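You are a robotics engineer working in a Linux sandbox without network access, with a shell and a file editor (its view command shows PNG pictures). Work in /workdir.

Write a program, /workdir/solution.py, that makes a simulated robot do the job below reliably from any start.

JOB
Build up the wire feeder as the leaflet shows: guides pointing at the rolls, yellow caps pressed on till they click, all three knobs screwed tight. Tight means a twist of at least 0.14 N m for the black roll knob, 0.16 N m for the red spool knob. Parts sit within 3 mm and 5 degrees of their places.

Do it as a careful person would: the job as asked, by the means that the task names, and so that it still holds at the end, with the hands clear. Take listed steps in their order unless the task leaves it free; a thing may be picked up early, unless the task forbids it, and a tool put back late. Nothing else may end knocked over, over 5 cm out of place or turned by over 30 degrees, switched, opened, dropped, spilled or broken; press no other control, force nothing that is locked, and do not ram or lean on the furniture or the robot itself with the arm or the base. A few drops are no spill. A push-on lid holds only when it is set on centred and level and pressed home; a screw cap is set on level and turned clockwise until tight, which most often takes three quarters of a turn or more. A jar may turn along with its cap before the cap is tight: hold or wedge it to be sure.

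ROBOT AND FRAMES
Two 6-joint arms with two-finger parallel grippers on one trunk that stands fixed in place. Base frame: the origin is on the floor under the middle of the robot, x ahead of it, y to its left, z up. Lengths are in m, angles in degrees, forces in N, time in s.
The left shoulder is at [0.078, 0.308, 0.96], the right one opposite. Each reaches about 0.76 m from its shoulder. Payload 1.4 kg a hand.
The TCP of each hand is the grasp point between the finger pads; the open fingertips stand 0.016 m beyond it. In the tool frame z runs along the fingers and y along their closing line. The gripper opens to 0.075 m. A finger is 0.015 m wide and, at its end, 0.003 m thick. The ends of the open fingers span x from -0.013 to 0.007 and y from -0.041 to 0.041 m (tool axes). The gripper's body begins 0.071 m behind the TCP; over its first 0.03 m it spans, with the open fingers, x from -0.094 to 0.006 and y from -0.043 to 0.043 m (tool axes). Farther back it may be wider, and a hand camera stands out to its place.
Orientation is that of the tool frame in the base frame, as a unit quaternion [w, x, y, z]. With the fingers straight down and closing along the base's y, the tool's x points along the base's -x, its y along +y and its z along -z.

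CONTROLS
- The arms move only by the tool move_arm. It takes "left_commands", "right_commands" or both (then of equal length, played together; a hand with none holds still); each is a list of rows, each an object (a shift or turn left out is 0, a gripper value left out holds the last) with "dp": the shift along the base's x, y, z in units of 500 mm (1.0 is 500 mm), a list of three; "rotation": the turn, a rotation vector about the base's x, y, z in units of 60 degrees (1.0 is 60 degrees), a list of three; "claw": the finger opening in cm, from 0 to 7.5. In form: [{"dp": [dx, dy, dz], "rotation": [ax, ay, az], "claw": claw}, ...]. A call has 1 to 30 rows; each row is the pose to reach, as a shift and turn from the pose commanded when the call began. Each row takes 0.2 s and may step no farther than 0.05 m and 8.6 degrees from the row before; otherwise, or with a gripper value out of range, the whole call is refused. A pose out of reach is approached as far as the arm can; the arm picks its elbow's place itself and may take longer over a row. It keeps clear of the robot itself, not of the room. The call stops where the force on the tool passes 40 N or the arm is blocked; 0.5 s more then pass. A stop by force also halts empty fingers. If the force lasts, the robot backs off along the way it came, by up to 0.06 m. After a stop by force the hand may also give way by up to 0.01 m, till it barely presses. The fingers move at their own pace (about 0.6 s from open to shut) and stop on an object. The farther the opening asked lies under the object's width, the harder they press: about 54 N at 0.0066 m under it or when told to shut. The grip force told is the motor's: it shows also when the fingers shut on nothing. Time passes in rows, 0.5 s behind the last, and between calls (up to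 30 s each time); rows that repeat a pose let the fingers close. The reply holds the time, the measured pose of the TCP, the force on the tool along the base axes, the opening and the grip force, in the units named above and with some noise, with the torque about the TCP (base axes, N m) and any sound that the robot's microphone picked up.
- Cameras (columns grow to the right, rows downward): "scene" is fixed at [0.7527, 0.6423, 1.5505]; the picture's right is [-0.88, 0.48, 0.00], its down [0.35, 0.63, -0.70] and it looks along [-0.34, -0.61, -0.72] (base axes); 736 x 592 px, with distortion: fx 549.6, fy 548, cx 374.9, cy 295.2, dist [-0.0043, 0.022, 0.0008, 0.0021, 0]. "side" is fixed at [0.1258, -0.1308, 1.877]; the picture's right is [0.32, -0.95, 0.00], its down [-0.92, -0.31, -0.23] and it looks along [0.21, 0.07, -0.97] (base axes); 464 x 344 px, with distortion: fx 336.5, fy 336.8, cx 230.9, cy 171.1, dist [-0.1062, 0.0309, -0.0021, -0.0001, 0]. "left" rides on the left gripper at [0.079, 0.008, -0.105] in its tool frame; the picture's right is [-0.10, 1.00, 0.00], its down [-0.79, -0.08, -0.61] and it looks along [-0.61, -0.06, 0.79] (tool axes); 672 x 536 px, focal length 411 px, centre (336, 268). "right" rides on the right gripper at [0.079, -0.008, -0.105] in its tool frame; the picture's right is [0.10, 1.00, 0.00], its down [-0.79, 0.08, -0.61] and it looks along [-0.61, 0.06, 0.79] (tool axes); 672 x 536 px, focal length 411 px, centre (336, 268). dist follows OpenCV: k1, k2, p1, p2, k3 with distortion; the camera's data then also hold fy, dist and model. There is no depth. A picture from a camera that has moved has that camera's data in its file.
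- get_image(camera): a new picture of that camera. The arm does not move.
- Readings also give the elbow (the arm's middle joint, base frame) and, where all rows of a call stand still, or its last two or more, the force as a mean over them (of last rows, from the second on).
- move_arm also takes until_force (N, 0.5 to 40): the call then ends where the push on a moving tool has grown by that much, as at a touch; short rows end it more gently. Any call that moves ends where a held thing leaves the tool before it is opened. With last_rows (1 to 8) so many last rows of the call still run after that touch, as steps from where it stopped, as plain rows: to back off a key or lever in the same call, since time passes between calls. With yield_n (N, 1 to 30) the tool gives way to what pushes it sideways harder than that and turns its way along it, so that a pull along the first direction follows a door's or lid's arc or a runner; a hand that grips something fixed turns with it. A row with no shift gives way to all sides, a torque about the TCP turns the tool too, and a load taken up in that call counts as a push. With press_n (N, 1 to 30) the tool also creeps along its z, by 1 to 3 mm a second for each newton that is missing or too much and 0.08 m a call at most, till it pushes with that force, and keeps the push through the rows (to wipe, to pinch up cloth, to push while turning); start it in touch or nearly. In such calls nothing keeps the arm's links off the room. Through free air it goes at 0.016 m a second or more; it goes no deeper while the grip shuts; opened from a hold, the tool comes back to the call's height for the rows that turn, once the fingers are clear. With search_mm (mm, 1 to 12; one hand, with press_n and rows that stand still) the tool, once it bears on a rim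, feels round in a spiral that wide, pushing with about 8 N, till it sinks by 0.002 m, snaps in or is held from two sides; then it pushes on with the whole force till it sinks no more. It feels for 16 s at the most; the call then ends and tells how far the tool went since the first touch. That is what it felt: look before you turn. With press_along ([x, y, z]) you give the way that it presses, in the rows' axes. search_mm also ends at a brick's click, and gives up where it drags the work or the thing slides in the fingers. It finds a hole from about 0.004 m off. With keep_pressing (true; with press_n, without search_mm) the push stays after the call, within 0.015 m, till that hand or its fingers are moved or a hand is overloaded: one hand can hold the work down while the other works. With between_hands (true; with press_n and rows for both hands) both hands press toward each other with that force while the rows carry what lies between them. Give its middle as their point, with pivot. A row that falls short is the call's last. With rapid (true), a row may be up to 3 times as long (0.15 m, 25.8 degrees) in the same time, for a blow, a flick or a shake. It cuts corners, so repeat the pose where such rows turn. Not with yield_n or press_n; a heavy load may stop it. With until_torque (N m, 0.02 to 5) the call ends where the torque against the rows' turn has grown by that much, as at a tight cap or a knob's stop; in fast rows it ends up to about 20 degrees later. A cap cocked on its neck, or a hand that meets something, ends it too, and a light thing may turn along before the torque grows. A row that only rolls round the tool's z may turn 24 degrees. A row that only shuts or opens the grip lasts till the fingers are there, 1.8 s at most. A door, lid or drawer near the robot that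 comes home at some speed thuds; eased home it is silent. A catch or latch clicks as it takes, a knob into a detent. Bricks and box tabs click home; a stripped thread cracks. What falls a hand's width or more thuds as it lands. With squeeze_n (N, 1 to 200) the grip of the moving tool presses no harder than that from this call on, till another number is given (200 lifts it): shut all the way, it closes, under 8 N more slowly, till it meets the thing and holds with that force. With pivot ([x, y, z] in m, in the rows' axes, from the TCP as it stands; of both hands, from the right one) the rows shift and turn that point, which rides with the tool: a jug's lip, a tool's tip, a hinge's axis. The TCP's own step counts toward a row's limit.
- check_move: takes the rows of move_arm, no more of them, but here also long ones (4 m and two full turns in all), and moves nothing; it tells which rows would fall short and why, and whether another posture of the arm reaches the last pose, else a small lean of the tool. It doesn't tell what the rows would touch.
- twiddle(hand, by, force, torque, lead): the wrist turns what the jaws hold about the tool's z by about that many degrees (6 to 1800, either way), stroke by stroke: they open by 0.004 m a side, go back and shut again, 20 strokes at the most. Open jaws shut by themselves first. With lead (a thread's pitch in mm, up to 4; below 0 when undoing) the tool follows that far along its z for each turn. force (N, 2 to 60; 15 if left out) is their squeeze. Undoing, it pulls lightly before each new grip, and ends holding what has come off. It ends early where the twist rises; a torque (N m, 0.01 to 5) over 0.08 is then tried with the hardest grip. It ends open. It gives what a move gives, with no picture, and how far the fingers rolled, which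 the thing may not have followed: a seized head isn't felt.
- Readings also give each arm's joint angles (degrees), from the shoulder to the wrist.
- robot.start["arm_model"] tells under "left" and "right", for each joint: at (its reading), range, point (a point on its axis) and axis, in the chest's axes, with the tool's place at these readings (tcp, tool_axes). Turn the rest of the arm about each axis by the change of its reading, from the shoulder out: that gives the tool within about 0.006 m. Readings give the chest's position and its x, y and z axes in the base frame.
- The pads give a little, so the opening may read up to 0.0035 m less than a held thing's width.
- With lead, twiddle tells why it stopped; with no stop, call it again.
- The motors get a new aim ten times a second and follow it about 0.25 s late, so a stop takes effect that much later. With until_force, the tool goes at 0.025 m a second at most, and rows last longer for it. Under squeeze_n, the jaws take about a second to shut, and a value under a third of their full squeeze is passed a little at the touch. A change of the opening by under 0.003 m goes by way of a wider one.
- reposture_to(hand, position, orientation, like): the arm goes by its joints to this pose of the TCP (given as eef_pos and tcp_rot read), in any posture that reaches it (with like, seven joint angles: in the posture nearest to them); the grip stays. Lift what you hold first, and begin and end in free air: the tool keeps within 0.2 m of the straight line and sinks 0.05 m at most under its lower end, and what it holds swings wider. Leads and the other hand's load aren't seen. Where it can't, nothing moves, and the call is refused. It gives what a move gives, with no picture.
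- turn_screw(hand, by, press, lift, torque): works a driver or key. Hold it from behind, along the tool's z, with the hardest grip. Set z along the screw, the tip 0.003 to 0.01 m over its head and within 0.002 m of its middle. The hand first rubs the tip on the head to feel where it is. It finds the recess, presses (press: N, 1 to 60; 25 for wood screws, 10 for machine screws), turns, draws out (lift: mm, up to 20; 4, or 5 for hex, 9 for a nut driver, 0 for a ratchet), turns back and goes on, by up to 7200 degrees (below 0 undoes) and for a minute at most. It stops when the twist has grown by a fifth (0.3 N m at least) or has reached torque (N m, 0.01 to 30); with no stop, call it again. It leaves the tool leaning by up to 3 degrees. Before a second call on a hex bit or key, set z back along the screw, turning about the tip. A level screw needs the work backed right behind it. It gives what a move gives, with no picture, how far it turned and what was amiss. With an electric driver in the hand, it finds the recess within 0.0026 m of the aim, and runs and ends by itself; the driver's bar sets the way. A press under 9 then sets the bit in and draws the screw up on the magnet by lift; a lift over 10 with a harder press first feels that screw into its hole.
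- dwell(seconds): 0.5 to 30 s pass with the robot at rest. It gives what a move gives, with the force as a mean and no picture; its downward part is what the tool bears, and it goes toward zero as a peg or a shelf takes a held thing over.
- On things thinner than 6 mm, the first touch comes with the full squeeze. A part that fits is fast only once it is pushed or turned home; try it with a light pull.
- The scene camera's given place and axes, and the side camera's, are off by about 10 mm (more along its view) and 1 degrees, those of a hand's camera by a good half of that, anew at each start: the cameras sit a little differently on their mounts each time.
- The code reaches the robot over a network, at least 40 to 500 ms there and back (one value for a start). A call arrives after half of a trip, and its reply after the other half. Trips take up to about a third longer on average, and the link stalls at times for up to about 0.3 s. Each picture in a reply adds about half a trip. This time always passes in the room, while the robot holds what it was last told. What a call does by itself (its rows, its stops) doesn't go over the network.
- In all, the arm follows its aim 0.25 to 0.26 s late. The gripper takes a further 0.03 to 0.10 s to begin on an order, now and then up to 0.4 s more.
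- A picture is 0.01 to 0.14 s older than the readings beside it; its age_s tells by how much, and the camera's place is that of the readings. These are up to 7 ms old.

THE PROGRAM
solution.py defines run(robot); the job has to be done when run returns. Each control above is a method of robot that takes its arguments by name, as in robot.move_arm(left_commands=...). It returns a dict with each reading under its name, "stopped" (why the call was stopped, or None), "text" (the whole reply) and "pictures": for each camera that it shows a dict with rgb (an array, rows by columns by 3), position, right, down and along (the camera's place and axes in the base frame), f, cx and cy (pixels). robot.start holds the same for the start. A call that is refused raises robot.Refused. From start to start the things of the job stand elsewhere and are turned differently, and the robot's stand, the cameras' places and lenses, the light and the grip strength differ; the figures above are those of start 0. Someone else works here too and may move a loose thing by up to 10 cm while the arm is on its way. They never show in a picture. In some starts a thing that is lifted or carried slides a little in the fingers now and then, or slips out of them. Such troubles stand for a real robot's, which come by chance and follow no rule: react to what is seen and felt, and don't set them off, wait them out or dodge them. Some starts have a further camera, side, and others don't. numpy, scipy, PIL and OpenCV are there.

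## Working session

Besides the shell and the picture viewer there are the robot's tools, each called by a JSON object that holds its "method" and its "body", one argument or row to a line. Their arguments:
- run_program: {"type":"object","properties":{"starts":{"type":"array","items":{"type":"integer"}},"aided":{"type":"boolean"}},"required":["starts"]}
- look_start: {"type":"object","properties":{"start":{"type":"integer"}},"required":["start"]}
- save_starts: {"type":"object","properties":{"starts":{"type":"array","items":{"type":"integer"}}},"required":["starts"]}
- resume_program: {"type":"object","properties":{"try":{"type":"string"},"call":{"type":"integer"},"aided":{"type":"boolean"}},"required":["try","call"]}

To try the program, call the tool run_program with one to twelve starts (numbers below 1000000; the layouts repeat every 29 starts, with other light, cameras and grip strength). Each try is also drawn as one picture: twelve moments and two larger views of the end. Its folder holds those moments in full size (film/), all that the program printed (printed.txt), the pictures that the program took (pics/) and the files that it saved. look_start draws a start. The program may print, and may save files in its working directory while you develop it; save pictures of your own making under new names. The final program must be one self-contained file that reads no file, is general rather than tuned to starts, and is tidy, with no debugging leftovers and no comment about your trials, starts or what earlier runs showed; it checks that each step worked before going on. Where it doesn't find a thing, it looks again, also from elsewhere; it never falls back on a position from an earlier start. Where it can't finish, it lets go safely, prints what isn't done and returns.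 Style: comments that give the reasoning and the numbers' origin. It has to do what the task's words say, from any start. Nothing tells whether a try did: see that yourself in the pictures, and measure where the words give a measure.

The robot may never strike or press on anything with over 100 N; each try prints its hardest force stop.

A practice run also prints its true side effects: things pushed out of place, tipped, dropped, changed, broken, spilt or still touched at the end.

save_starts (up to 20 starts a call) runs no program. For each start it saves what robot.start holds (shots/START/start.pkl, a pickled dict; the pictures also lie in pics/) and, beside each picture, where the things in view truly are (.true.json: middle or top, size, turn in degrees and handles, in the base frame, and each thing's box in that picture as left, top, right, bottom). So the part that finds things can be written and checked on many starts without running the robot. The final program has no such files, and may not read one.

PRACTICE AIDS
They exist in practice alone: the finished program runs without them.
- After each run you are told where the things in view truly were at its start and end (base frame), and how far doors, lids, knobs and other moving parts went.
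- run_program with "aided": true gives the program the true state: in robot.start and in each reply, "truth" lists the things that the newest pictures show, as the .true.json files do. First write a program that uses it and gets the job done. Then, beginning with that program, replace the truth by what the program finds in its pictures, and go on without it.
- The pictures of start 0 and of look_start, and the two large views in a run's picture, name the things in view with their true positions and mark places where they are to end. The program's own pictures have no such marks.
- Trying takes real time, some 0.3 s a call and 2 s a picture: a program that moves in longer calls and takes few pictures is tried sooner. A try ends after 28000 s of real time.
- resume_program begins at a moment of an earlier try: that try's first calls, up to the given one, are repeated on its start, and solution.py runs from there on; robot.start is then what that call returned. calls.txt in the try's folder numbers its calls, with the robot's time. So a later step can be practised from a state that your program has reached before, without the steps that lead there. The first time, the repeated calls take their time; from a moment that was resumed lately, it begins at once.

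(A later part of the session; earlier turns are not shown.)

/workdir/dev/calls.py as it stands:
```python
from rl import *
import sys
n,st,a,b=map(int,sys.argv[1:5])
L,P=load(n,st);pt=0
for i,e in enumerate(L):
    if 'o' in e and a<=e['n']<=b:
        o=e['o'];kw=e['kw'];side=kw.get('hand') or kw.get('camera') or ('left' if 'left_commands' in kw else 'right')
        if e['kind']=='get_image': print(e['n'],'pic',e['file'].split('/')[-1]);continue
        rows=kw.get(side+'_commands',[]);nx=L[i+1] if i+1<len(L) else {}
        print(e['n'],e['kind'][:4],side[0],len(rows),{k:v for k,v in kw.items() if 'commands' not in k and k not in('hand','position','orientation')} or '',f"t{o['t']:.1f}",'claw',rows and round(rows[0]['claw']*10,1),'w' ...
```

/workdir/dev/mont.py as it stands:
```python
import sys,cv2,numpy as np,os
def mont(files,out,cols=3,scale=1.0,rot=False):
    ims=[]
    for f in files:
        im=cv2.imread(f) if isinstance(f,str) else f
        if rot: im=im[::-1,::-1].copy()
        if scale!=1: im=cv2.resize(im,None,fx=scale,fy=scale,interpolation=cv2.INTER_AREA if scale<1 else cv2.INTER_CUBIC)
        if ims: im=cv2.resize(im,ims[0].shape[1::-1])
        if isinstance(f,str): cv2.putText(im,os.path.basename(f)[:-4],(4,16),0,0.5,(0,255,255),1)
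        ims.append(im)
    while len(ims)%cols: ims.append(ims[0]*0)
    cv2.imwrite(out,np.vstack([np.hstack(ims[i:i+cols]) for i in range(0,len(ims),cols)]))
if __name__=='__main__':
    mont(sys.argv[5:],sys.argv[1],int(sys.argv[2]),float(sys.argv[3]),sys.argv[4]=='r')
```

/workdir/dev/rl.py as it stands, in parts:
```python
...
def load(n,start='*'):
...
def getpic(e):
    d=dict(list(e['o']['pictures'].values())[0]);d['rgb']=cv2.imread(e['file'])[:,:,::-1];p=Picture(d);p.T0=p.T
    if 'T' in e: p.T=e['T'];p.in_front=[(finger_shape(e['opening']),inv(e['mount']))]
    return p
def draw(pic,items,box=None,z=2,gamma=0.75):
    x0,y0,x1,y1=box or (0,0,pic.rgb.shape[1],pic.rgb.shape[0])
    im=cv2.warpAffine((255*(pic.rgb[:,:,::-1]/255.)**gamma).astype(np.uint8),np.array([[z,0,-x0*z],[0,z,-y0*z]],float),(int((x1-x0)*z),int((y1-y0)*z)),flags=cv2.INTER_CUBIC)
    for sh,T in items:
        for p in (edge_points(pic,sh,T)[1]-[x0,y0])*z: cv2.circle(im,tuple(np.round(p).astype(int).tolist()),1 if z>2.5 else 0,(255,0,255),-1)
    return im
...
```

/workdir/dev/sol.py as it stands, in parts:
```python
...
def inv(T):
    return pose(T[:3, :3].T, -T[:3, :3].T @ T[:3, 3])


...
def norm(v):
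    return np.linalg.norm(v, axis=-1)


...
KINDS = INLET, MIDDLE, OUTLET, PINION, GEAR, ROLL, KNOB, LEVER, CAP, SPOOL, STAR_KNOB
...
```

```bash
cd /workdir/dev; cat > pics.py <<'E'
from rl import *
from mont import mont
import sys
n,st=map(int,sys.argv[1:3]);L,P=load(n,st);ims=[]
K={k.name:k for k in KINDS}
for k in map(int,sys.argv[3:]):
    e=P[k];p=getpic(e)
    im=draw(p,[(K[x['part']].shape,inv(p.T)@x['P']) for x in e['notes'] if x['tag']=='seen'],z=1,gamma=.85);cv2.putText(im,f'p{k}',(4,26),0,.9,(0,255,255),2);ims.append(im)
mont(ims,'/workdir/v/p.png',min(3,len(ims)),0.75 if len(ims)>2 else 1)
E
python pics.py 17 10 0 25 35 39 41 75; python - <<'E'
import pickle,re
L=pickle.load(open('/workdir/runs/017_start10/log.pkl','rb'))
for e in L:
    if 'o' in e and 'out of reach' in e['o']['text']: print(e['n'],[l for l in e['o']['text'].split('\n') if 'out of reach' in l][0][:260],e['o']['left_joint angles'])
E
```

```text
67 left hand out of reach, approached as far as the arm can: row 13 (row 13: the arm would meet the robot's body; short by 0.002 m and 5.0 degrees) [-2.9, -10.8, 0.0, 157.1, 24.3, 92.1, -11.5]
71 left hand out of reach, approached as far as the arm can: row 2 (row 2: the arm would meet the robot's body; short by 0.004 m and 0.0 degrees) [-2.7, -11.2, 0.0, 156.4, 24.8, 92.3, -11.7]
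79 left hand out of reach, approached as far as the arm can: row 11 (row 11: the arm would meet the robot's body; short by 0.004 m and 1.0 degrees) [-8.6, -16.5, 0.0, 158.6, 19.6, 88.7, -11.9]
83 left hand out of reach, approached as far as the arm can: row 7 (row 7: the arm would meet the robot's body; short by 0.004 m and 0.0 degrees) [-8.5, -21.3, 0.0, 155.0, 26.3, 88.7, -11.7]
111 left hand out of reach, approached as far as the arm can: row 3 (row 3: the arm would meet the robot's body; short by 0.005 m and 0.0 degrees) [-8.0, -1.8, 0.0, 149.2, 30.0, 89.6, -4.8]
288 left hand out of reach, approached as far as the arm can: row 1 (row 1: the arm is stretched; short by 0.012 m and 1.0 degrees) [-2.2, 79.4, 0.0, 15.2, 35.4, 63.3, -25.7]
299 left hand out of reach, approached as far as the arm can: row 3 (row 3: the arm can't take that pose from this posture; short by 0.017 m and 4.0 degrees) [5.4, 85.5, 0.0, 17.8, 60.2, 90.6, -25.0]
```

View /workdir/v/p.png

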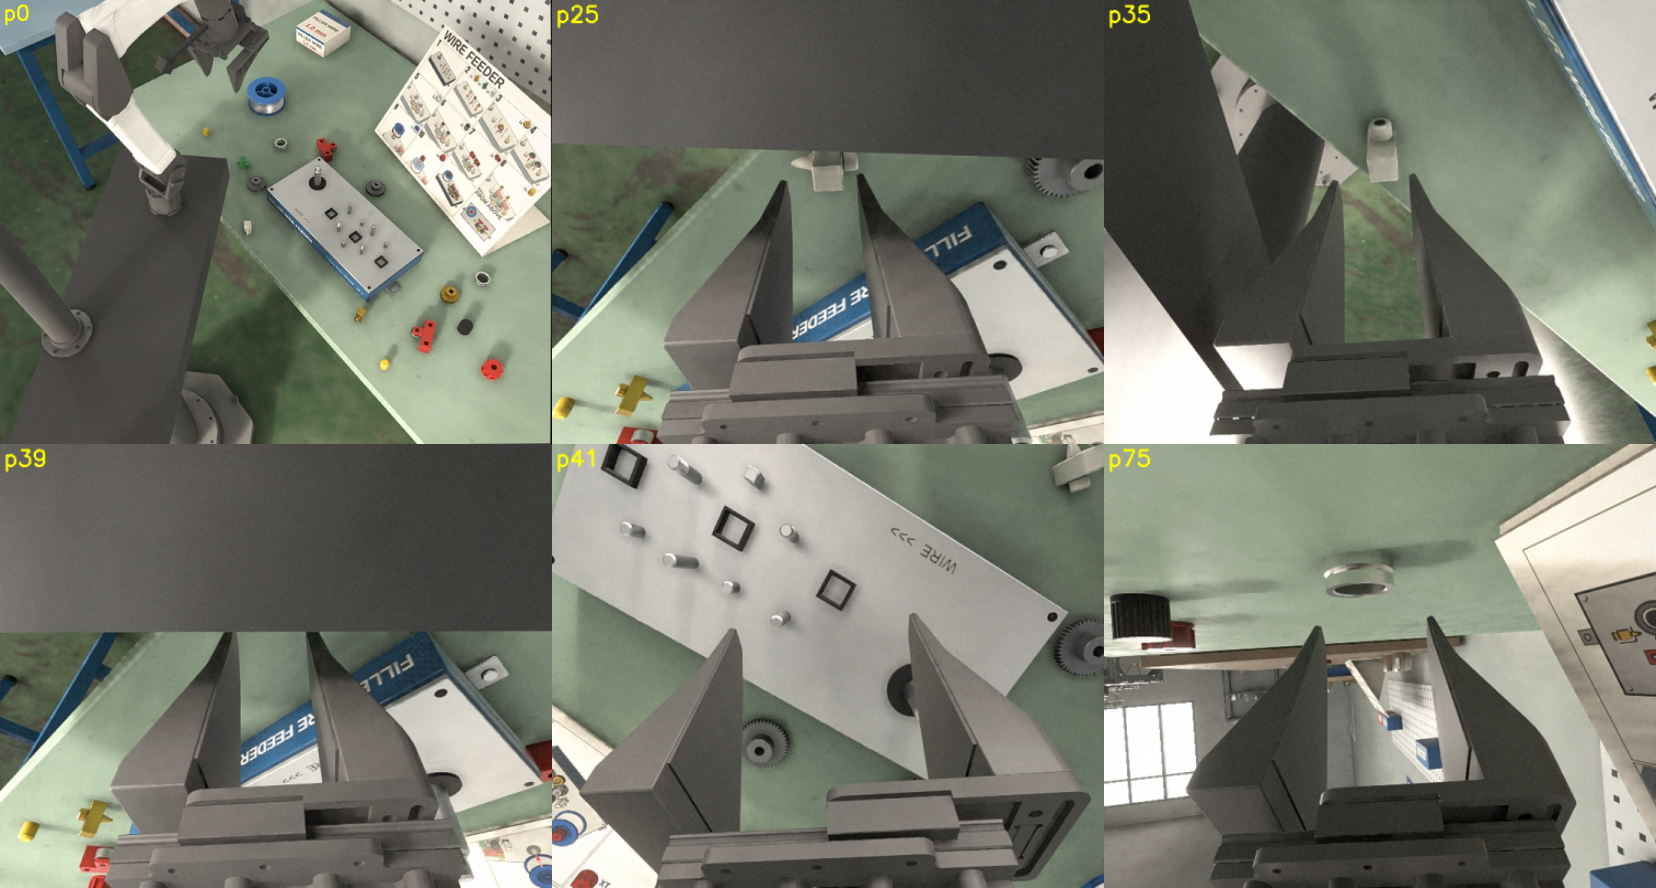

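```bash
cd /workdir/runs; f(){ grep -v "settle\|align" 017_start$1/out.txt | grep -m1 -B$2 -A$3 "not found within" | cut -c1-150; echo; }; f 4 14 5; f 17 12 5; f 20 10 4; f 15 10 16
```

```text
1317s c511 p86 held 0.88 [-0.0 0.0 -0.0 -0.0 0.0 0.0]
1317s c511 p86 over [-6.5 2.2 -8.8 1.5 0.1 0.3] F [4.9 3.6 -2.7] tz -0.02 lead [-0.4 -2.4 -0.3 -0.9 0.6 -0.4] true z34 y-90 t2
1322s c513 p86 peck [-1.4 0.2 -0.4 0.7 -0.1 -0.1] F [-1.5 -0.4 4.3] tz -0.01 lead [0.0 2.9 -0.8 0.3 -0.2 0.1] true z34 y-90 t1 [0.0 0.0]
1324s c514 p86 peck [-0.7 3.9 -0.6 0.5 -1.0 0.4] F [-0.3 0.1 4.2] tz 0.05 lead [-0.0 2.7 -0.5 -0.0 -0.2 -0.0] true z33 y-89 t1 [-0.2 3.2]
1324s c515 p87 held 0.88 [-0.1 -0.1 0.2 0.1 0.3 -0.0]
1324s c515 p87 rim 0.17 [-0.2 -0.0 0.2]
1327s c516 p87 peck [-4.1 3.2 -0.1 0.5 -0.4 0.3] F [-6.9 -5.1 3.8] tz 0.01 lead [-0.2 3.6 -2.0 0.5 -0.3 0.0] true z34 y-90 t1 [0.0 0.0]
1330s c517 p87 peck [-2.1 0.8 -0.1 -0.1 0.2 0.0] F [-2.9 -1.7 4.4] tz 0.03 lead [0.0 2.9 -0.8 0.1 -0.2 -0.0] true z34 y-90 t0 [-0.1 0.1]
1332s c518 p87 peck [-2.2 -0.1 -0.6 -0.3 0.2 -0.1] F [-8.6 -4.8 2.2] tz 0.02 lead [0.1 2.8 -0.6 0.1 -0.2 0.0] true z34 y-90 t0 [-0.4 -0.2]
1335s c519 p87 peck [-6.0 -1.4 -0.5 0.2 0.3 -0.2] F [-5.8 -3.9 3.0] tz 0.02 lead [0.1 3.2 -1.2 -0.3 0.0 -0.0] true z34 y-90 t0 [-0.4 -0.3]
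1338s c520 p87 peck [0.5 -0.4 -9.6 -0.9 -0.0 -0.1] F [-3.1 -1.6 -0.2] tz -0.02 lead [0.0 1.7 -0.6 1.0 -0.2 0.0] true z24 y-90 t1 [0.9 -0.2]
1341s c521 p87 slide [-0.2 0.9 0.6 -0.4 0.0 -0.1] F [-0.3 1.0 4.9] tz 0.02 lead [-0.0 2.3 -0.0 -0.3 -0.1 0.1] true z0 y-90 t1
1347s c525 p88 on seat 0.75 309 [0.3 0.4 0.0 0.0 0.0 0.1]
1347s c525 p88 done red pressure arm ([0.56, -0.019, 0.794], -90.0, 0)
red pressure arm: the part is not found within reach
1357s c530 p89 on seat 0.00 471 [-0.1 0.1 30.6 -0.2 0.7 179.8]
1363s c532 p90 on seat 0.06 569 [0.2 0.1 22.1 1.4 -0.6 -0.0]
1363s c532 p90 move red pressure arm left 7.34 A 35 58.00 [664.5 147.8 749.7] [418.6 -15.2 738.2]
1383s c535 p91 tracked 0.07 0.35
red pressure arm: the part is not found within reach

301s c132 p43 held 0.76 [-0.2 -0.0 0.0 -0.1 0.1 -0.9]
301s c132 p43 over [-8.7 2.3 -6.9 2.2 0.2 -0.4] F [3.5 2.2 -1.4] tz -0.07 lead [-0.4 -2.0 0.5 -2.1 0.5 0.7] true z33 y-109 t2
303s c134 p44 held 0.78 [0.1 -0.1 0.0 -0.2 -0.2 0.4]
303s c134 p44 over [-6.6 2.2 -5.2 1.5 0.0 0.9] F [1.1 1.3 -2.5] tz -0.05 lead [-0.4 -2.0 -1.2 -2.2 0.4 0.7] true z34 y-108 t1
308s c136 p44 peck [-1.1 0.2 -5.8 1.1 0.3 -0.2] F [-0.9 -0.2 1.4] tz -0.01 lead [-0.1 1.2 0.1 0.1 0.1 0.0] true z23 y-109 t1 [0.0 0.0]
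312s c137 p44 slide [-0.5 -0.5 1.3 0.5 0.2 -0.2] F [-1.7 -1.1 5.9] tz -0.03 lead [-0.1 1.7 1.4 -2.3 0.8 -0.1] true z0 y-109 t0
316s c141 p45 on seat 0.63 271 [-0.1 -0.7 0.7 0.2 0.6 -1.0]
316s c141 p45 done grey drive gear ([0.473, -0.119, 0.792], -109.0, 0)
316s c141 p45 move grey drive gear right 1.64 N  0.00 [672.1 -81.1 750.1] [610.5 -132.1 740.5]
330s c143 p46 close 0.78 [2.2 1.7 0.7 0.2 -0.6 0.3]
338s c147 p46 hooked [-1.6 -0.7 1.1]
343s c148 p46 raked [-73.3 -54.1 0.3] [-73.1 -60.7 0.0]
grey drive gear: the part is not found within reach
357s c156 p48 on seat 0.29 322 [0.2 0.1 8.9 -0.1 -0.6 -0.0]
361s c158 p49 on seat 0.24 312 [-0.1 1.5 19.3 -1.0 -0.2 5.4]
361s c158 p49 move grey drive gear right 3.55 H 25 22.00 [602.8 -135.5 749.8] [474.2 -190.5 781.7]
371s c160 p50 tracked 0.00 0.12
grey drive gear: the part is not found within reach

1321s c552 p81 peck [0.0 -1.1 -8.2 0.5 -0.6 -0.3] F [-1.1 -1.7 0.6] tz 0.00 lead [0.0 1.7 -0.2 0.6 0.1 -0.0] true z25 y-90 t1 [0.0 0.0]
1325s c553 p81 slide [-0.1 -0.4 1.3 0.4 0.4 0.1] F [2.0 1.4 7.4] tz -0.02 lead [0.2 1.3 2.2 -2.2 -0.4 0.6] true z0 y-90 t1
1329s c557 p82 on seat 0.61 280 [-0.1 1.0 0.1 0.2 -0.2 -0.4]
1329s c557 p82 done red pressure arm ([0.561, -0.019, 0.794], -90.0, 0)
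1329s c557 p82 move red pressure arm left 2.77 N  0.00 [745.9 240.3 750.6] [673.5 274.1 738.4]
1347s c561 p83 close 0.88 [-6.0 -4.9 0.5 0.7 -0.3 -2.5]
1356s c565 p83 hooked [6.4 5.1 1.6]
1360s c566 p83 raked [-78.1 38.5 2.5] [-86.1 40.1 0.0]
1364s c569 p84 move red pressure arm left 6.78 A 35 20.00 [655.5 270.7 752.3] [327.2 131.7 738.1]
1378s c571 p85 tracked 0.10 0.42
red pressure arm: the part is not found within reach
1381s c573 p85 !! move_arm  None OOR
1396s c578 p86 on seat 0.00 510 [-0.1 0.2 25.5 0.1 -0.6 179.8]
1399s c580 p87 on seat 0.00 489 [-0.1 -0.1 30.8 -0.1 -0.2 179.9]
1411s c583 p88 move red pressure arm left 7.21 A 35 20.00 [656.0 272.2 750.4] [372.0 123.0 738.1]

335s c135 p43 peck [-3.1 2.0 -0.5 1.3 0.2 -0.0] F [-3.4 -2.5 5.6] tz 0.03 lead [-0.1 2.3 0.0 -0.7 -0.1 0.0] true z31 y-38 t1 [0.0 0.0]
337s c136 p43 peck [-2.7 4.6 -0.5 1.3 -0.4 0.4] F [-4.1 -2.6 5.2] tz -0.01 lead [-0.0 2.4 0.0 -0.7 -0.4 -0.0] true z31 y-37 t1 [-1.3 2.9]
337s c137 p44 held 0.73 [-0.1 -0.1 0.1 0.1 -0.2 -0.0]
337s c137 p44 rim 0.17 [-0.2 -0.1 0.2]
340s c138 p44 peck [0.2 0.3 -7.5 0.9 0.4 -0.4] F [-1.3 -1.7 0.2] tz 0.05 lead [-0.0 1.2 0.1 0.5 -0.0 -0.0] true z22 y-38 t1 [0.0 0.0]
343s c139 p44 slide [0.8 -0.2 1.1 0.1 0.4 0.2] F [-0.3 0.1 6.3] tz -0.04 lead [-0.1 1.5 1.3 -1.6 1.0 -0.1] true z0 y-38 t1
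348s c143 p45 on seat 0.63 274 [0.0 -0.8 0.7 0.8 0.5 -0.3]
348s c143 p45 done grey drive gear ([0.473, -0.019, 0.792], -38.0, 0)
348s c143 p45 move grey drive gear right 5.69 H 40 22.00 [633.4 10.9 749.7] [473.3 -91.4 780.5]
356s c145 p46 tracked 0.34 0.76
grey drive gear: the part is not found within reach
367s c150 p47 on seat 0.27 324 [-0.3 -0.1 3.0 0.2 -0.1 -1.5]
370s c152 p48 on seat 0.33 322 [0.0 -0.8 14.2 0.8 -0.2 0.1]
370s c152 p48 move grey drive gear right 5.61 H 40 22.00 [631.0 10.7 749.0] [473.3 -91.4 780.5]
378s c154 p49 tracked 0.35 0.77
grey drive gear: the part is not found within reach
390s c159 p50 on seat 0.35 322 [-0.1 0.0 9.6 -0.5 -0.4 -1.5]
394s c161 p51 on seat 0.24 310 [0.4 -1.3 31.1 0.4 0.4 -0.1]
394s c161 p51 move grey drive gear right 6.43 H 40 22.00 [631.3 10.2 748.6] [473.3 -91.4 780.5]
414s c163 p52 tracked 0.40 0.78
grey drive gear: the part is not found within reach
426s c168 p53 on seat 0.37 322 [0.1 0.2 9.7 -0.2 -0.4 10.5]
430s c170 p54 on seat 0.21 308 [0.5 -1.0 33.6 0.4 0.6 -0.0]
430s c170 p54 move grey drive gear right 6.76 A 54 22.00 [631.0 9.6 749.2] [335.7 -3.4 738.5]
450s c172 p55 close 0.74 [3.3 2.1 1.7 0.2 -0.2 0.4]
457s c176 p55 shut 20.80 22.00 [-0.9 -2.3 1.4 0.2 -0.0 -0.6]
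476s c184 p56 close 0.70 [4.8 8.4 2.7 0.0 0.1 -0.5]
```

```bash
cd /workdir/dev; cat > pics.py <<'E'
from rl import *
from mont import mont
import sys
n=int(sys.argv[1]);ims=[]
K={k.name:k for k in KINDS};load=lru_cache(None)(load)
for a in sys.argv[2:]:
    if ':' in a: st,a=a.split(':')
    k=int(a);L,P=load(n,st);e=P[k];p=getpic(e)
    im=draw(p,[(K[x['part']].shape,inv(p.T)@x['P']) for x in e['notes'] if x['tag']=='seen'],z=1,gamma=.85);cv2.putText(im,f'{st}:{k}',(4,26),0,.9,(0,255,255),2);ims.append(im)
mont(ims,'/workdir/v/p.png',min(3,len(ims)),0.75 if len(ims)>2 else 1)
E
python pics.py 17 4:91 17:47 50 20:85 15:46 14:107
```

```text
(no output)
```

View /workdir/v/p.png

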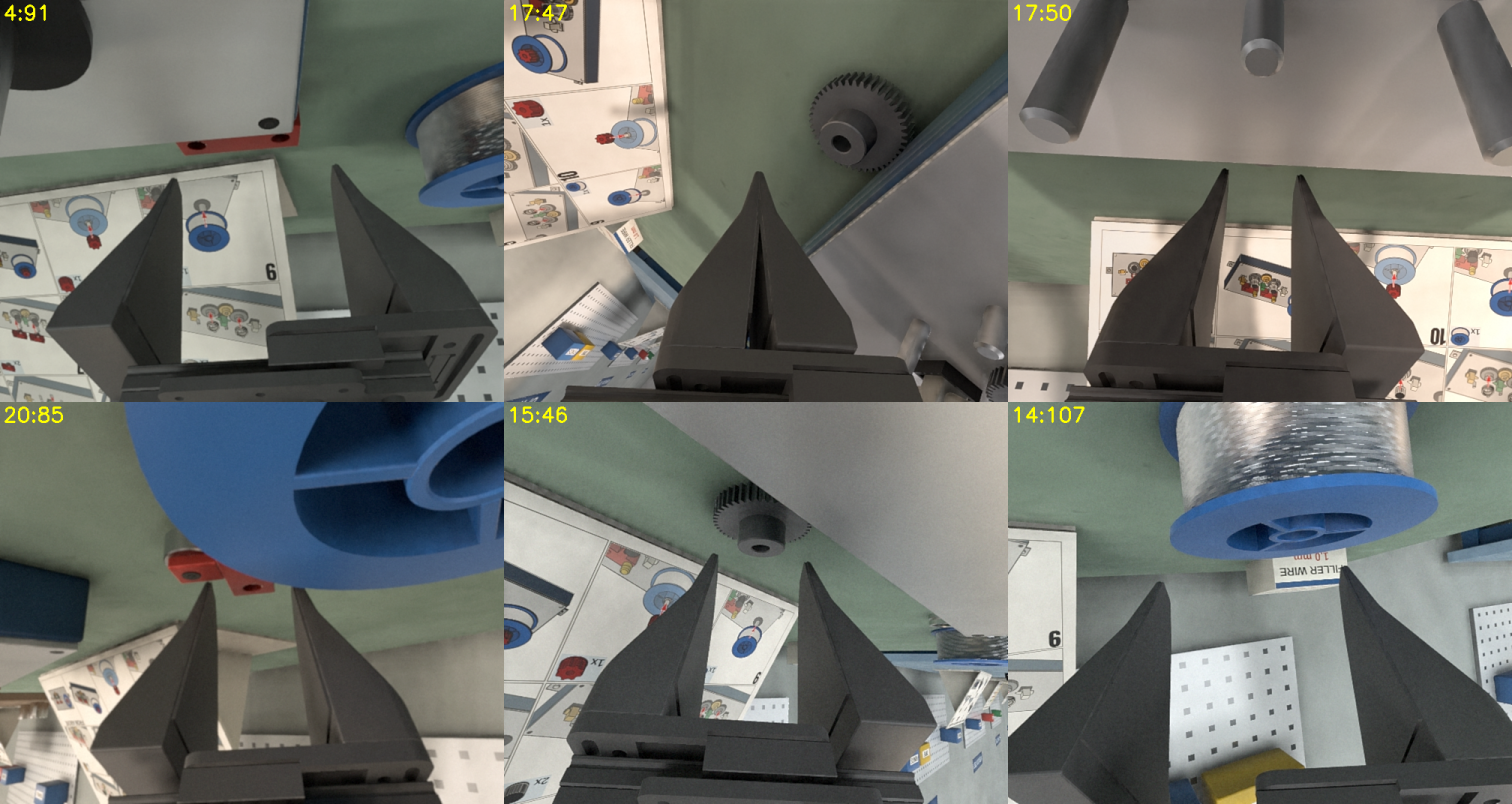

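```bash
cd /workdir/dev; python calls.py 17 11 116 119 | cut -c1-200;python calls.py 17 22 95 98 | cut -c1-200;python calls.py 17 4 465 468 | cut -c1-200; cd ../runs;  f(){ grep -v "settle\|align" 017_start$1/out.txt | grep -m1 -B$2 -A$3 "$4" | cut -c1-170; echo; }; f 11 16 5 "was stopped"; f 22 0 7 "was stopped"; f 4 0 5 "was stopped"; f 22 8 5 "red pressure arm: the fingers"; f 6 9 6 "shifted too far"
```

```text
116 move l 1 {'squeeze_n': 200} t307.1 claw 0.0 w 18.5 g 53.2 F [1.5, -1.4, -0.6] tz -0.01 tool [333.1 -33.3 766.6] lead [-0.   0.  -0.   0.2  0.   0.1] 
117 move l 7  t309.3 claw 0.0 w 18.5 g 53.5 F [0.0, -0.5, -4.4] tz 0.02 tool [332.5 -31.7 777.9] lead [-0.  -2.3 -1.5  1.  -0.   0.1] 
118 move l 18  t311.6 claw 0.0 w 0.0 g 40.6 F [3.2, -4.4, -0.8] tz -0.07 stopped in row 8 (left hand): the held thing left the tool; the comman
119 repo l 0  t312.6 claw [] w 0.0 g 40.7 F [-0.4, 0.0, -0.1] tz 0.03 tool [349.  -31.5 869.8] lead [ 0.4  0.4 -0.2  0.6  0.  -0.2] 
95 move r 1 {'squeeze_n': 200} t259.2 claw 0.0 w 13.1 g 58.1 F [-0.4, -0.1, 0.5] tz -0.01 tool [ 349.8 -123.2  778.1] lead [-0.1  0.  -0.1  0.1  0.1 -0.1] 
96 move r 8  t261.7 claw 0.0 w 13.1 g 57.6 F [-0.7, -0.3, -2.7] tz 0.01 tool [ 349.2 -123.9  791.8] lead [-0.  -1.9 -1.   0.6  0.1 -0.1] 
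97 move r 23  t264.7 claw 0.0 w 0.0 g 44.9 F [4.9, 2.4, -1.7] tz 0.08 stopped in row 10 (right hand): the held thing left the tool; the comm
98 repo r 0  t265.8 claw [] w 0.0 g 44.5 F [0.6, 0.5, -0.7] tz 0.0 tool [ 405.2 -102.2  843.4] lead [-0.   0.2 -0.  -0.  -0.  -0.1] 
465 move r 1 {'squeeze_n': 200} t1206.1 claw 0.0 w 57.5 g 55.4 F [3.3, 0.0, 0.6] tz 0.03 tool [ 459.8 -273.6  766.8] lead [-0.1  0.  -0.1  0.3 -0.1 -0.1] 
466 move r 8  t1208.3 claw 0.0 w 57.5 g 54.4 F [-1.5, -1.2, -3.6] tz 0.01 tool [ 459.1 -273.5  779. ] lead [-0.1 -2.4 -0.8  0.6 -0.1 -0.1] 
467 move r 16  t1211.0 claw 0.0 w 0.0 g 42.1 F [4.6, 2.6, 0.3] tz 0.04 stopped in row 9 (right hand): the held thing left the tool; the comma
468 repo r 0  t1211.8 claw [] w 0.0 g 42.2 F [-0.2, -0.5, 0.1] tz -0.05 tool [ 485.7 -233.4  870.2] lead [-0.  -0.  -0.2 -0.2 -0.   0.9] 
246s c94 p34 close 0.80 [-0.1 -0.6 -1.4 0.0 -0.1 -0.6]
253s c97 p34 shut 13.20 14.00 [1.4 -0.9 1.6 0.1 -0.1 -0.1]
265s c101 p35 held 0.70 [-0.3 -0.2 0.5 -0.5 -0.5 -0.4]
265s c101 p35 over [0.2 -1.8 0.1 -0.5 -0.1 -0.4] F [-0.2 -0.9 0.8] tz -0.02 lead [0.5 1.4 0.7 -0.8 -0.1 0.6] true z17 y-90 t0
268s c102 p35 peck [-0.0 0.4 -2.0 0.2 -0.7 -0.4] F [-1.7 -0.4 2.0] tz -0.04 lead [-0.0 2.1 0.0 0.1 -0.1 -0.0] true z6 y-90 t1 [0.0 0.0]
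271s c103 p35 peck [-3.9 1.2 -1.0 1.0 -0.9 -0.4] F [-1.9 -0.5 4.2] tz 0.01 lead [-0.0 2.2 0.0 -0.1 0.0 0.0] true z7 y-90 t1 [-3.2 -0.4]
271s c104 p36 held 0.77 [-0.7 -0.0 0.7 -0.4 0.1 0.3]
271s c104 p36 rim 0.13 [0.0 -0.1 0.1]
274s c105 p36 peck [-0.1 0.4 -5.5 0.0 -0.5 -0.1] F [-1.2 -1.1 0.5] tz 0.01 lead [-0.0 1.6 0.1 0.3 -0.1 -0.0] true z1 y-90 t1 [0.0 0.0]
276s c106 p36 slide [-0.3 0.2 0.7 0.0 -0.2 -0.3] F [-0.6 -1.0 3.2] tz 0.06 lead [0.4 1.6 1.1 -1.2 -0.9 -0.6] true z0 y-90 t1
282s c110 p37 on seat 0.83 238 [-0.1 0.3 0.2 0.7 -0.0 0.3]
282s c110 p37 done brass outlet guide ([0.438, -0.081, 0.798], -90.0, 0)
282s c110 p37 move brass pinion left 1.03 H 5 20.00 [335.2 -35.7 749.1] [407.4 -4.9 780.9]
302s c114 p38 close 0.87 [1.3 1.4 0.4 0.5 0.2 0.0]
307s c116 p38 shut 18.50 20.00 [0.3 -0.7 -0.2 0.1 -0.2 0.2]
312s c118 p38 !! move_arm stopped in row 8 (left hand): the held thing left the tool; the commanded pose is now the measured one None 
brass pinion: the arm was stopped on its way
322s c124 p39 on seat 0.00 328 [0.2 -0.3 -1.6 0.7 0.1 -0.4]
327s c126 p40 on seat 0.00 306 [-0.1 0.3 -3.9 0.5 0.1 1.0]
327s c126 p40 move brass pinion left 15.04 A -150 20.00 [333.3 -32.6 748.3] [349.2 333.7 758.9]
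340s c128 p41 close 0.94 [-1.1 0.5 17.9 179.9 1.2 0.1]
340s c128 p41 move brass pinion right 1.05 H 15 20.00 [332.3 -33.1 750.4] [407.4 -4.9 780.9]

brass outlet guide: the arm was stopped on its way
275s c103 p35 on seat 0.00 254 [0.2 0.4 -4.1 -1.2 0.5 -0.2]
280s c105 p36 on seat 0.00 248 [0.3 -0.3 1.3 -0.1 -0.1 6.6]
280s c105 p36 move brass outlet guide right 7.23 A -60 14.00 [343.3 -102.5 745.3] [390.3 -346.6 741.5]
290s c107 p37 close 0.85 [-0.4 0.2 0.1 0.4 -0.6 1.0]
304s c113 p37 shut 13.10 14.00 [-0.1 -0.6 -3.5 0.0 -0.3 -0.5]
325s c121 p38 close 0.74 [0.7 -10.5 25.6 1.6 175.3 38.7]
325s c121 p38 move brass outlet guide right 14.82 A -140 14.00 [388.8 -346.2 753.2] [406.2 -345.1 761.0]

red pressure arm: the arm was stopped on its way
1220s c473 p77 on seat 0.00 471 [0.4 0.1 30.9 -0.4 0.2 -179.8]
1224s c475 p78 on seat 0.00 471 [0.5 -0.0 31.4 -0.4 0.6 -179.8]
1229s c477 p79 move red pressure arm left 5.16 H 35 58.00 [665.2 147.3 749.4] [572.3 -18.3 780.2]
1242s c480 p80 tracked 0.05 0.33
1242s c480 p80 move red pressure arm right 7.18 A 50 58.00 [464.0 -306.7 749.1] [462.3 -278.3 738.2]

1860s c634 p101 peck [-0.2 3.0 -10.3 0.4 2.9 0.8] F [-2.0 0.2 -0.2] tz 0.06 lead [-0.3 2.0 -1.6 1.7 0.4 0.1] true z22 y-90 t3 [0.0 0.0]
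1864s c635 p101 slide [-0.9 0.9 11.0 -0.7 1.6 0.6] F [7.1 -1.9 0.8] tz -0.03 lead [-1.0 -0.2 -0.4 -0.8 2.3 0.6] true z10 y-90 t2
1868s c636 p101 slide [-0.4 2.2 0.5 -1.1 1.8 -0.1] F [1.6 -2.4 4.1] tz -0.01 lead [-0.2 2.2 -0.2 2.4 0.8 0.9] true z0 y-91 t2
1874s c640 p102 on seat 0.88 552 [0.2 0.3 0.0 -0.1 -0.3 0.0]
1874s c640 p102 done red pressure arm ([0.511, 0.031, 0.794], -90.0, 0)
1874s c640 p102 move red pressure arm left 4.80 H 30 20.00 [630.9 90.1 750.6] [522.3 -40.8 780.7]
1880s c642 p103 close 0.87 [1.6 2.7 0.6 0.4 -0.3 0.2]
1899s c650 p103 shut 0.00 20.00 [-12.3 6.7 -8.0 -0.3 -2.9 0.1]
red pressure arm: the fingers did not close on the part
1910s c655 p104 on seat 0.00 572 [0.2 -1.2 7.7 1.0 0.4 -3.9]
1926s c659 p105 on seat 0.00 519 [-0.5 -0.7 30.8 0.5 -0.1 -0.2]
1926s c659 p105 move red pressure arm left 4.73 H 35 20.00 [639.0 91.2 750.2] [522.3 -40.8 780.7]
1943s c663 p106 close 0.89 [-1.0 -0.5 1.0 0.1 0.4 0.3]
1959s c670 p106 shut 19.60 20.00 [-0.7 2.4 -0.6 1.5 -2.2 -1.6]

454s c183 p52 on seat 0.84 208 [-0.0 0.0 0.4 -0.0 0.4 -0.3]
454s c183 p52 done steel feed roll ([0.423, 0.009, 0.796], -132.0, 0)
454s c183 p52 move black roll knob left 0.24 H 0 26.00 [386.4 449.8 752.5] [422.3 80.2 800.6]
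471s c187 p53 close 0.74 [0.6 0.2 -0.7 -0.1 -0.4 0.1]
476s c189 p53 shut 24.80 26.00 [-1.1 1.6 -0.8 -0.2 0.0 -0.1]
484s c192 p54 held 0.62 [0.7 0.6 -0.4 0.1 -0.1 -0.0]
484s c192 p54 over [1.5 -5.5 0.5 -0.4 0.2 -1.0] F [0.1 0.4 0.7] tz 0.01 lead [0.2 1.6 0.7 -0.5 -0.4 -0.6] true z40 y72 t1
487s c194 p55 held 0.67 [1.4 0.9 -1.1 10.2 -22.0 -0.4]
487s c194 p55 over [2.0 -2.9 -0.9 -22.3 7.8 -2.8] F [-1.6 -0.5 1.5] tz -0.04 lead [0.5 1.5 0.3 1.0 0.7 0.8] true z40 y73 t1
black roll knob: the part has shifted too far in the fingers
508s c201 p56 close 0.65 [-7.8 4.0 0.1 0.0 -0.0 -0.2]
513s c203 p57 on seat 0.45 100 [1.0 0.0 -2.5 0.2 0.6 -0.7]
516s c205 p58 on seat 0.41 136 [-0.3 0.5 2.1 -0.4 -0.7 -5.6]
516s c205 p58 move black roll knob left 0.28 H 0 26.00 [380.0 334.4 749.5] [422.3 80.2 800.6]
522s c207 p59 close 0.65 [0.7 1.3 1.9 0.2 -0.1 -0.2]
527s c209 p59 shut 24.20 26.00 [-0.2 0.6 -0.1 0.0 0.1 -0.0]
```

```bash
cd /workdir/dev; cat > dist.py <<'E'
import pickle,sys,glob,re,numpy as np
for d in sorted(glob.glob(f'/workdir/runs/{int(sys.argv[1]):03d}_start*')):
    L=pickle.load(open(d+'/log.pkl','rb'));mv=[(int(m[1]),m[2]) for l in open(d+'/out.txt') if (m:=re.match(r'\d+s c(\d+) p\d+ move (.*?) (left|right)',l))]
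    last={};k=-2
    for e in L:
        if e['kind'] in('start','get_image'):
            k+=1
            for t in e['o'].get('truth') or []:
                if 'centre' not in t: continue
                key=t.get('id') or t['name'];c=np.array(t['centre'])
                olds=last.setdefault(t['name'],[]);n=2 if any(x in t['name'] for x in('gear','roll','arm','cap')) else 1
                o=min(olds,key=lambda o:np.linalg.norm(o[0]-c),default=None)
                if o is None or (len(olds)<n and np.linalg.norm(o[0]-c)>.11): olds.append([c,t['tilt'],e['n'],k]);continue
                if np.linalg.norm(o[0]-c)>.0019 or abs(o[1]-t['tilt'])>3:
                    act={m[1] for i,m in enumerate(mv) if m[0]<=e['n'] and (i+1==len(mv) or mv[i+1][0]>o[2])}
                    if t['name'] not in act and np.linalg.norm(o[0]-c)<.03 : print(d[-11:],f'p{o[3]}-{k} c{o[2]}-{e["n"]}',t['name'],o[0],((c-o[0])*1e3).round(),'tilt',o[1],t['tilt'],'during',list(act)[:3])
                o[:]=[c,t['tilt'],e['n'],k]
E
python dist.py 17 | cut -c1-190; python calls.py 17 22 641 650 q | cut -c1-220
```

```text
017_start10 p76-77 c294-296 green middle guide [0.455 0.307 0.798] [12. 12. -4.] tilt 0 110 during ['steel feed roll']
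017_start10 p77-78 c296-298 brass outlet guide [0.509 0.253 0.798] [6. 0. 4.] tilt 0 24 during ['steel feed roll']
017_start11 p63-64 c235-238 brass outlet guide [ 0.438 -0.081  0.798] [ 0. -3.  2.] tilt 0 13 during ['black roll knob']
017_start20 p52-53 c182-185 green middle guide [ 0.538 -0.055  0.798] [ 1. -3.  2.] tilt 0 13 during ['steel feed roll']
017_start20 p55-56 c197-204 green middle guide [ 0.539 -0.058  0.8  ] [-1.  3. -2.] tilt 13 0 during ['black roll knob', 'steel feed roll']
/017_start4 p53-54 c181-184 green middle guide [ 0.538 -0.055  0.798] [ 1. -3.  2.] tilt 0 13 during ['steel feed roll']
/017_start4 p56-57 c194-202 green middle guide [ 0.539 -0.058  0.8  ] [-1.  3. -2.] tilt 13 0 during ['black roll knob', 'steel feed roll']
641 move l 19  t1880.5 claw 30.0 w 30.1 g 0.0 F [0.7, 0.0, 2.9] tz -0.05 tool [617.6 113.5 793.7] lead [-0.3  2.3 -0.4  0.6  0.8  0.6] q [-17.  64. -39. -55. -14. -25.] 
642 pic 704_left.png
643 move l 5  t1883.7 claw 30.0 w 30.1 g 0.0 F [0.1, -0.5, -1.1] tz 0.01 tool [613.2 108.3 786.4] lead [-0.1  0.1 -1.9  1.6  0.3 -0. ] q [-16.  64. -37. -57. -17. -25.] 
644 move l 6  t1885.8 claw 30.0 w 30.1 g 0.0 F [-8.4, 2.6, 0.7] tz 0.0 tool [619.6 111.7 794.9] lead [-0.8  2.2 -2.5  2.5  1.1 -0.4] q [-17.  64. -39. -55. -14. -25.] 
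645 move l 5  t1887.8 claw 30.0 w 30.1 g 0.0 F [6.0, -2.0, 0.2] tz 0.01 tool [615.4 109.8 789.4] lead [-0.2  0.  -1.   0.9  0.3  0.1] q [-16.  64. -38. -56. -16. -25.] 
646 move l 9  t1890.6 claw 30.0 w 30.4 g 0.0 F [-9.5, 3.1, 3.6] tz -0.11 tool [622.6 108.5 782. ] lead [-0.7  3.  -1.8  0.3  1.3  0.5] q [-17.  65. -38. -59. -14. -24.] 
647 move l 7  t1893.0 claw 30.0 w 30.4 g 0.2 F [-5.2, 0.9, 5.3] tz 0.02 tool [622.8 108.4 782.1] lead [-0.7  3.  -1.7  1.9  1.3 -1. ] q [-17.  65. -38. -59. -14. -25.] 
648 move l 7  t1895.4 claw 30.0 w 30.4 g 0.2 F [-2.0, 1.0, 4.8] tz -0.02 tool [622.9 108.3 782.2] lead [-0.7  3.  -1.7  1.9  1.4 -0.8] q [-17.  65. -38. -59. -14. -25.] 
649 move l 7  t1897.7 claw 30.0 w 30.4 g 0.2 F [-9.7, 3.4, 3.9] tz -0.03 tool [622.7 108.4 782. ] lead [-0.7  3.  -1.8  1.9  1.4 -0.4] q [-17.  65. -38. -59. -14. -25.] 
650 move l 1 {'squeeze_n': 200} t1899.4 claw 0.0 w 0.0 g 41.5 F [5.1, -2.4, 1.8] tz -0.02 tool [625.1 108.  782.6] lead [-0.1  0.  -0.1  0.6  0.3  0. ] q [-17.  65. -38. -59. -15. -25.] 
```

```bash
cd /workdir/dev; grep -n "c64[2-9] " ../runs/017_start22/out.txt | cut -c1-150; sed -n 226,290p ../runs/017_start10/out.txt | grep -v "settle" | cut -c1-150 | head -44; python calls.py 17 10 283 300 q | cut -c1-220
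```

```text
467:1880s c642 p103 close 0.87 [1.6 2.7 0.6 0.4 -0.3 0.2]
468:1880s c642 p103 settle [2.3 5.6 -1.3 -0.2 -0.7 -0.7]
469:1884s c643 p103 settle [5.7 -1.3 5.2 2.2 -1.6 -0.8]
470:1886s c644 p103 settle [-0.6 5.6 -0.9 -0.2 -1.1 0.1]
471:1891s c646 p103 settle [-10.2 5.4 -8.6 -0.3 -2.1 -0.2]
472:1893s c647 p103 settle [-10.5 5.5 -8.6 -0.3 -2.2 -0.2]
473:1895s c648 p103 settle [-10.6 5.5 -8.6 -0.3 -2.2 0.0]
671s c278 p73 slide [-0.8 0.3 -0.4 0.7 0.4 -0.8] F [-0.7 -0.5 1.2] tz -0.01 lead [-0.0 1.4 1.2 -0.4 0.2 0.9] true z8 y-36 t0
676s c282 p74 align 0.90 467 [-0.1 -0.4 0.3]
676s c282 p74 on seat 0.81 142 [-0.2 -0.3 -0.0 0.3 -0.1 0.6]
676s c282 p74 done steel feed roll ([0.418, 0.321, 0.796], -36.0, 0)
676s c282 p74 move steel feed roll left 7.19 A 52 30.00 [722.7 252.0 742.2] [382.4 173.1 736.5]
690s c284 p75 tracked 0.32 0.66
steel feed roll: the part is not found within reach
698s c288 p75 !! move_arm  None OOR
steel feed roll: the arm was stopped on its way
708s c294 p76 align 0.16 406 [0.2 -1.4 1.0]
708s c294 p76 on seat 0.24 118 [0.8 -1.3 -2.2 0.5 0.3 1.7]
713s c296 p77 align 0.84 383 [0.8 -0.0 -0.1]
713s c296 p77 on seat 0.46 182 [-0.1 0.1 -0.3 0.2 0.2 1.4]
720s c298 p78 move steel feed roll left 6.67 A 50 30.00 [726.7 250.8 742.1] [410.7 98.3 736.5]
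731s c299 p78 !! move_arm  None OOR
steel feed roll: the arm was stopped on its way
742s c305 p79 align 0.41 407 [-3.2 -1.5 -4.6]
742s c305 p79 on seat 0.34 226 [-0.7 -0.5 9.1 0.1 -0.3 1.5]
747s c307 p80 align 0.84 410 [-0.4 0.6 0.1]
747s c307 p80 on seat 0.30 229 [0.0 0.2 4.4 -0.5 0.0 -0.5]
747s c307 p80 move steel feed roll left 6.67 A 50 30.00 [726.7 250.8 742.1] [437.5 130.2 736.5]
762s c309 p81 close 0.68 [-0.1 2.3 1.7 -0.4 0.3 0.5]
777s c317 p81 shut 27.90 30.00 [-3.8 0.2 -5.5 -0.0 -0.6 0.0]
795s c325 p82 tracked 0.39 0.65
steel feed roll: the part is not found within reach
806s c330 p83 align 0.86 412 [0.3 -0.1 0.4]
806s c330 p83 on seat 0.35 184 [-0.3 0.5 0.9 -0.6 0.1 -2.8]
813s c332 p84 align 0.88 450 [1.4 0.1 -0.6]
813s c332 p84 on seat 0.48 223 [0.7 -0.2 0.2 -0.0 0.0 -3.3]
813s c332 p84 move steel feed roll left 1.37 H 0 30.00 [435.0 131.5 741.6] [468.5 268.0 786.5]
820s c334 p85 tracked 0.00 0.84
steel feed roll: the part is not found within reach
830s c339 p86 align 0.91 494 [-0.3 0.4 -0.2]
830s c339 p86 on seat 0.41 226 [0.3 -0.0 0.3 0.1 -0.3 1.3]
834s c341 p87 align 0.87 640 [1.0 -0.3 -0.5]
834s c341 p87 on seat 0.37 229 [0.4 -0.0 5.5 0.1 0.2 1.6]
839s c343 p88 move steel feed roll left 1.39 H 5 30.00 [435.0 130.9 741.9] [468.5 268.0 786.5]
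844s c345 p89 close 0.67 [1.5 0.3 0.3 -0.2 0.0 -0.0]
859s c353 p89 shut 28.60 30.00 [0.2 -0.4 -3.8 0.4 -0.0 0.0]
868s c356 p90 held 0.77 [-0.3 -0.2 0.4 0.2 0.5 0.1]
868s c356 p90 align 0.84 320 [-1.0 0.6 0.3]
868s c356 p90 over [-5.7 -1.8 3.6 0.9 -0.6 -0.1] F [0.0 -1.0 1.0] tz 0.05 lead [0.6 1.9 0.5 -1.5 -0.6 -1.0] true z44 y144 t1
870s c358 p91 held 0.79 [0.0 0.1 -0.1 0.1 -0.0 -0.1]
870s c358 p91 align 0.86 317 [0.5 -0.0 0.5]
283 move l 22  t690.5 claw 46.0 w 45.5 g 0.0 F [1.0, 0.7, 1.4] tz 0.08 tool [720.1 260.8 780.2] lead [-0.7  0.7  3.8 -2.6 -0.5 -1.1] q [  2.  81. -60. -65. -27. -26.] 
284 pic 326_left.png
285 move l 1  t691.9 claw 46.0 w 45.5 g 0.0 F [-1.6, -0.9, -0.7] tz -0.05 tool [720.7 262.5 777.6] lead [-0.1 -1.4  2.4 -1.3 -0.   0. ] q [  2.  82. -62. -64. -27. -26.] 
286 move l 1  t693.3 claw 62.5 w 62.6 g 0.0 F [0.8, -0.4, 0.1] tz 0.06 tool [724.9 262.7 782.7] lead [-0.  -1.2  3.3 -1.2  0.   0. ] q [  2.  84. -66. -63. -27. -26.] 
287 move l 12  t696.4 claw 62.5 w 62.6 g 0.1 F [-1.6, 0.7, 1.5] tz -0.01 tool [734.7 263.1 860.7] lead [-0.  -2.2  6.7 -3.  -0.   0. ] q [  2.  80. -74. -55. -27. -26.] 
288 move l 20  t698.0 claw 75.0 w 74.5 g 0.1 F [-1.9, 0.1, 0.6] tz 0.02 
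289 repo l 0  t699.0 claw [] w 74.5 g 0.0 F [-1.0, 0.0, 0.8] tz -0.02 tool [738.9 261.8 884. ] lead [ 0.   0.4  0.2  0.3  0.  -0. ] q [  2.  79. -75. -55. -27. -26.] 
290 move l 1  t699.9 claw 75.0 w 74.5 g 0.1 F [-0.9, -0.6, 0.8] tz 0.01 tool [740.4 262.  890.2] lead [-0.   0.3  0.1  0.2  0.  -0. ] q [  2.  79. -75. -55. -27. -26.] 
291 move l 1  t700.8 claw 75.0 w 74.5 g 0.1 F [-1.8, 0.3, 1.9] tz -0.01 tool [743.3 262.2 903.8] lead [-0.   0.8  0.2  0.4 -0.   0.1] q [  2.  78. -75. -56. -27. -26.] 
292 move l 11  t703.7 claw 75.0 w 74.5 g 0.0 F [-7.3, 0.8, -0.4] tz -0.01 tool [723.4 261.1 921.3] lead [ 0.  -5.8  5.5 -6.8  0.   0.1] q [  2.  74. -74. -49. -27. -26.] 
293 move l 15  t708.2 claw 75.0 w 74.5 g 0.1 F [6.3, -1.8, -1.7] tz -0.08 tool [420.7 252.8 819.8] lead [ -0.5 -10.6   1.4  -0.1   1.6  -5.5] q [-17.  45.  -7. -29.  19. -19.] 
294 pic 337_left.png
295 move l 13  t712.7 claw 75.0 w 74.5 g 0.0 F [-0.5, -0.1, -2.4] tz 0.03 tool [442.  276.  827.8] lead [ 2.4 -7.9 -5.1  3.5 -4.5 -7.1] q [-12.  48. -14. -21.   8. -60.] 
296 pic 339_left.png
297 move l 27  t720.2 claw 75.0 w 74.5 g 0.0 F [-5.0, 0.5, 9.9] tz -0.19 tool [641.8 261.9 762.8] lead [  0.4  -7.5  13.1 -12.7  -0.8  -3. ] q [ -5.  74. -51. -46.   2. -27.] 
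298 pic 341_left.png
299 move l 18  t731.3 claw 46.0 w 45.5 g 0.1 F [2.4, 0.7, -4.1] tz -0.05 
300 repo l 0  t732.3 claw [] w 45.5 g 0.1 F [1.1, 0.1, 2.0] tz 0.01 tool [627.4 257.8 755.7] lead [ 0.1  1.   0.7 -0.7  0.   0. ] q [ -6.  85. -73. -29.   1. -25.] 
```

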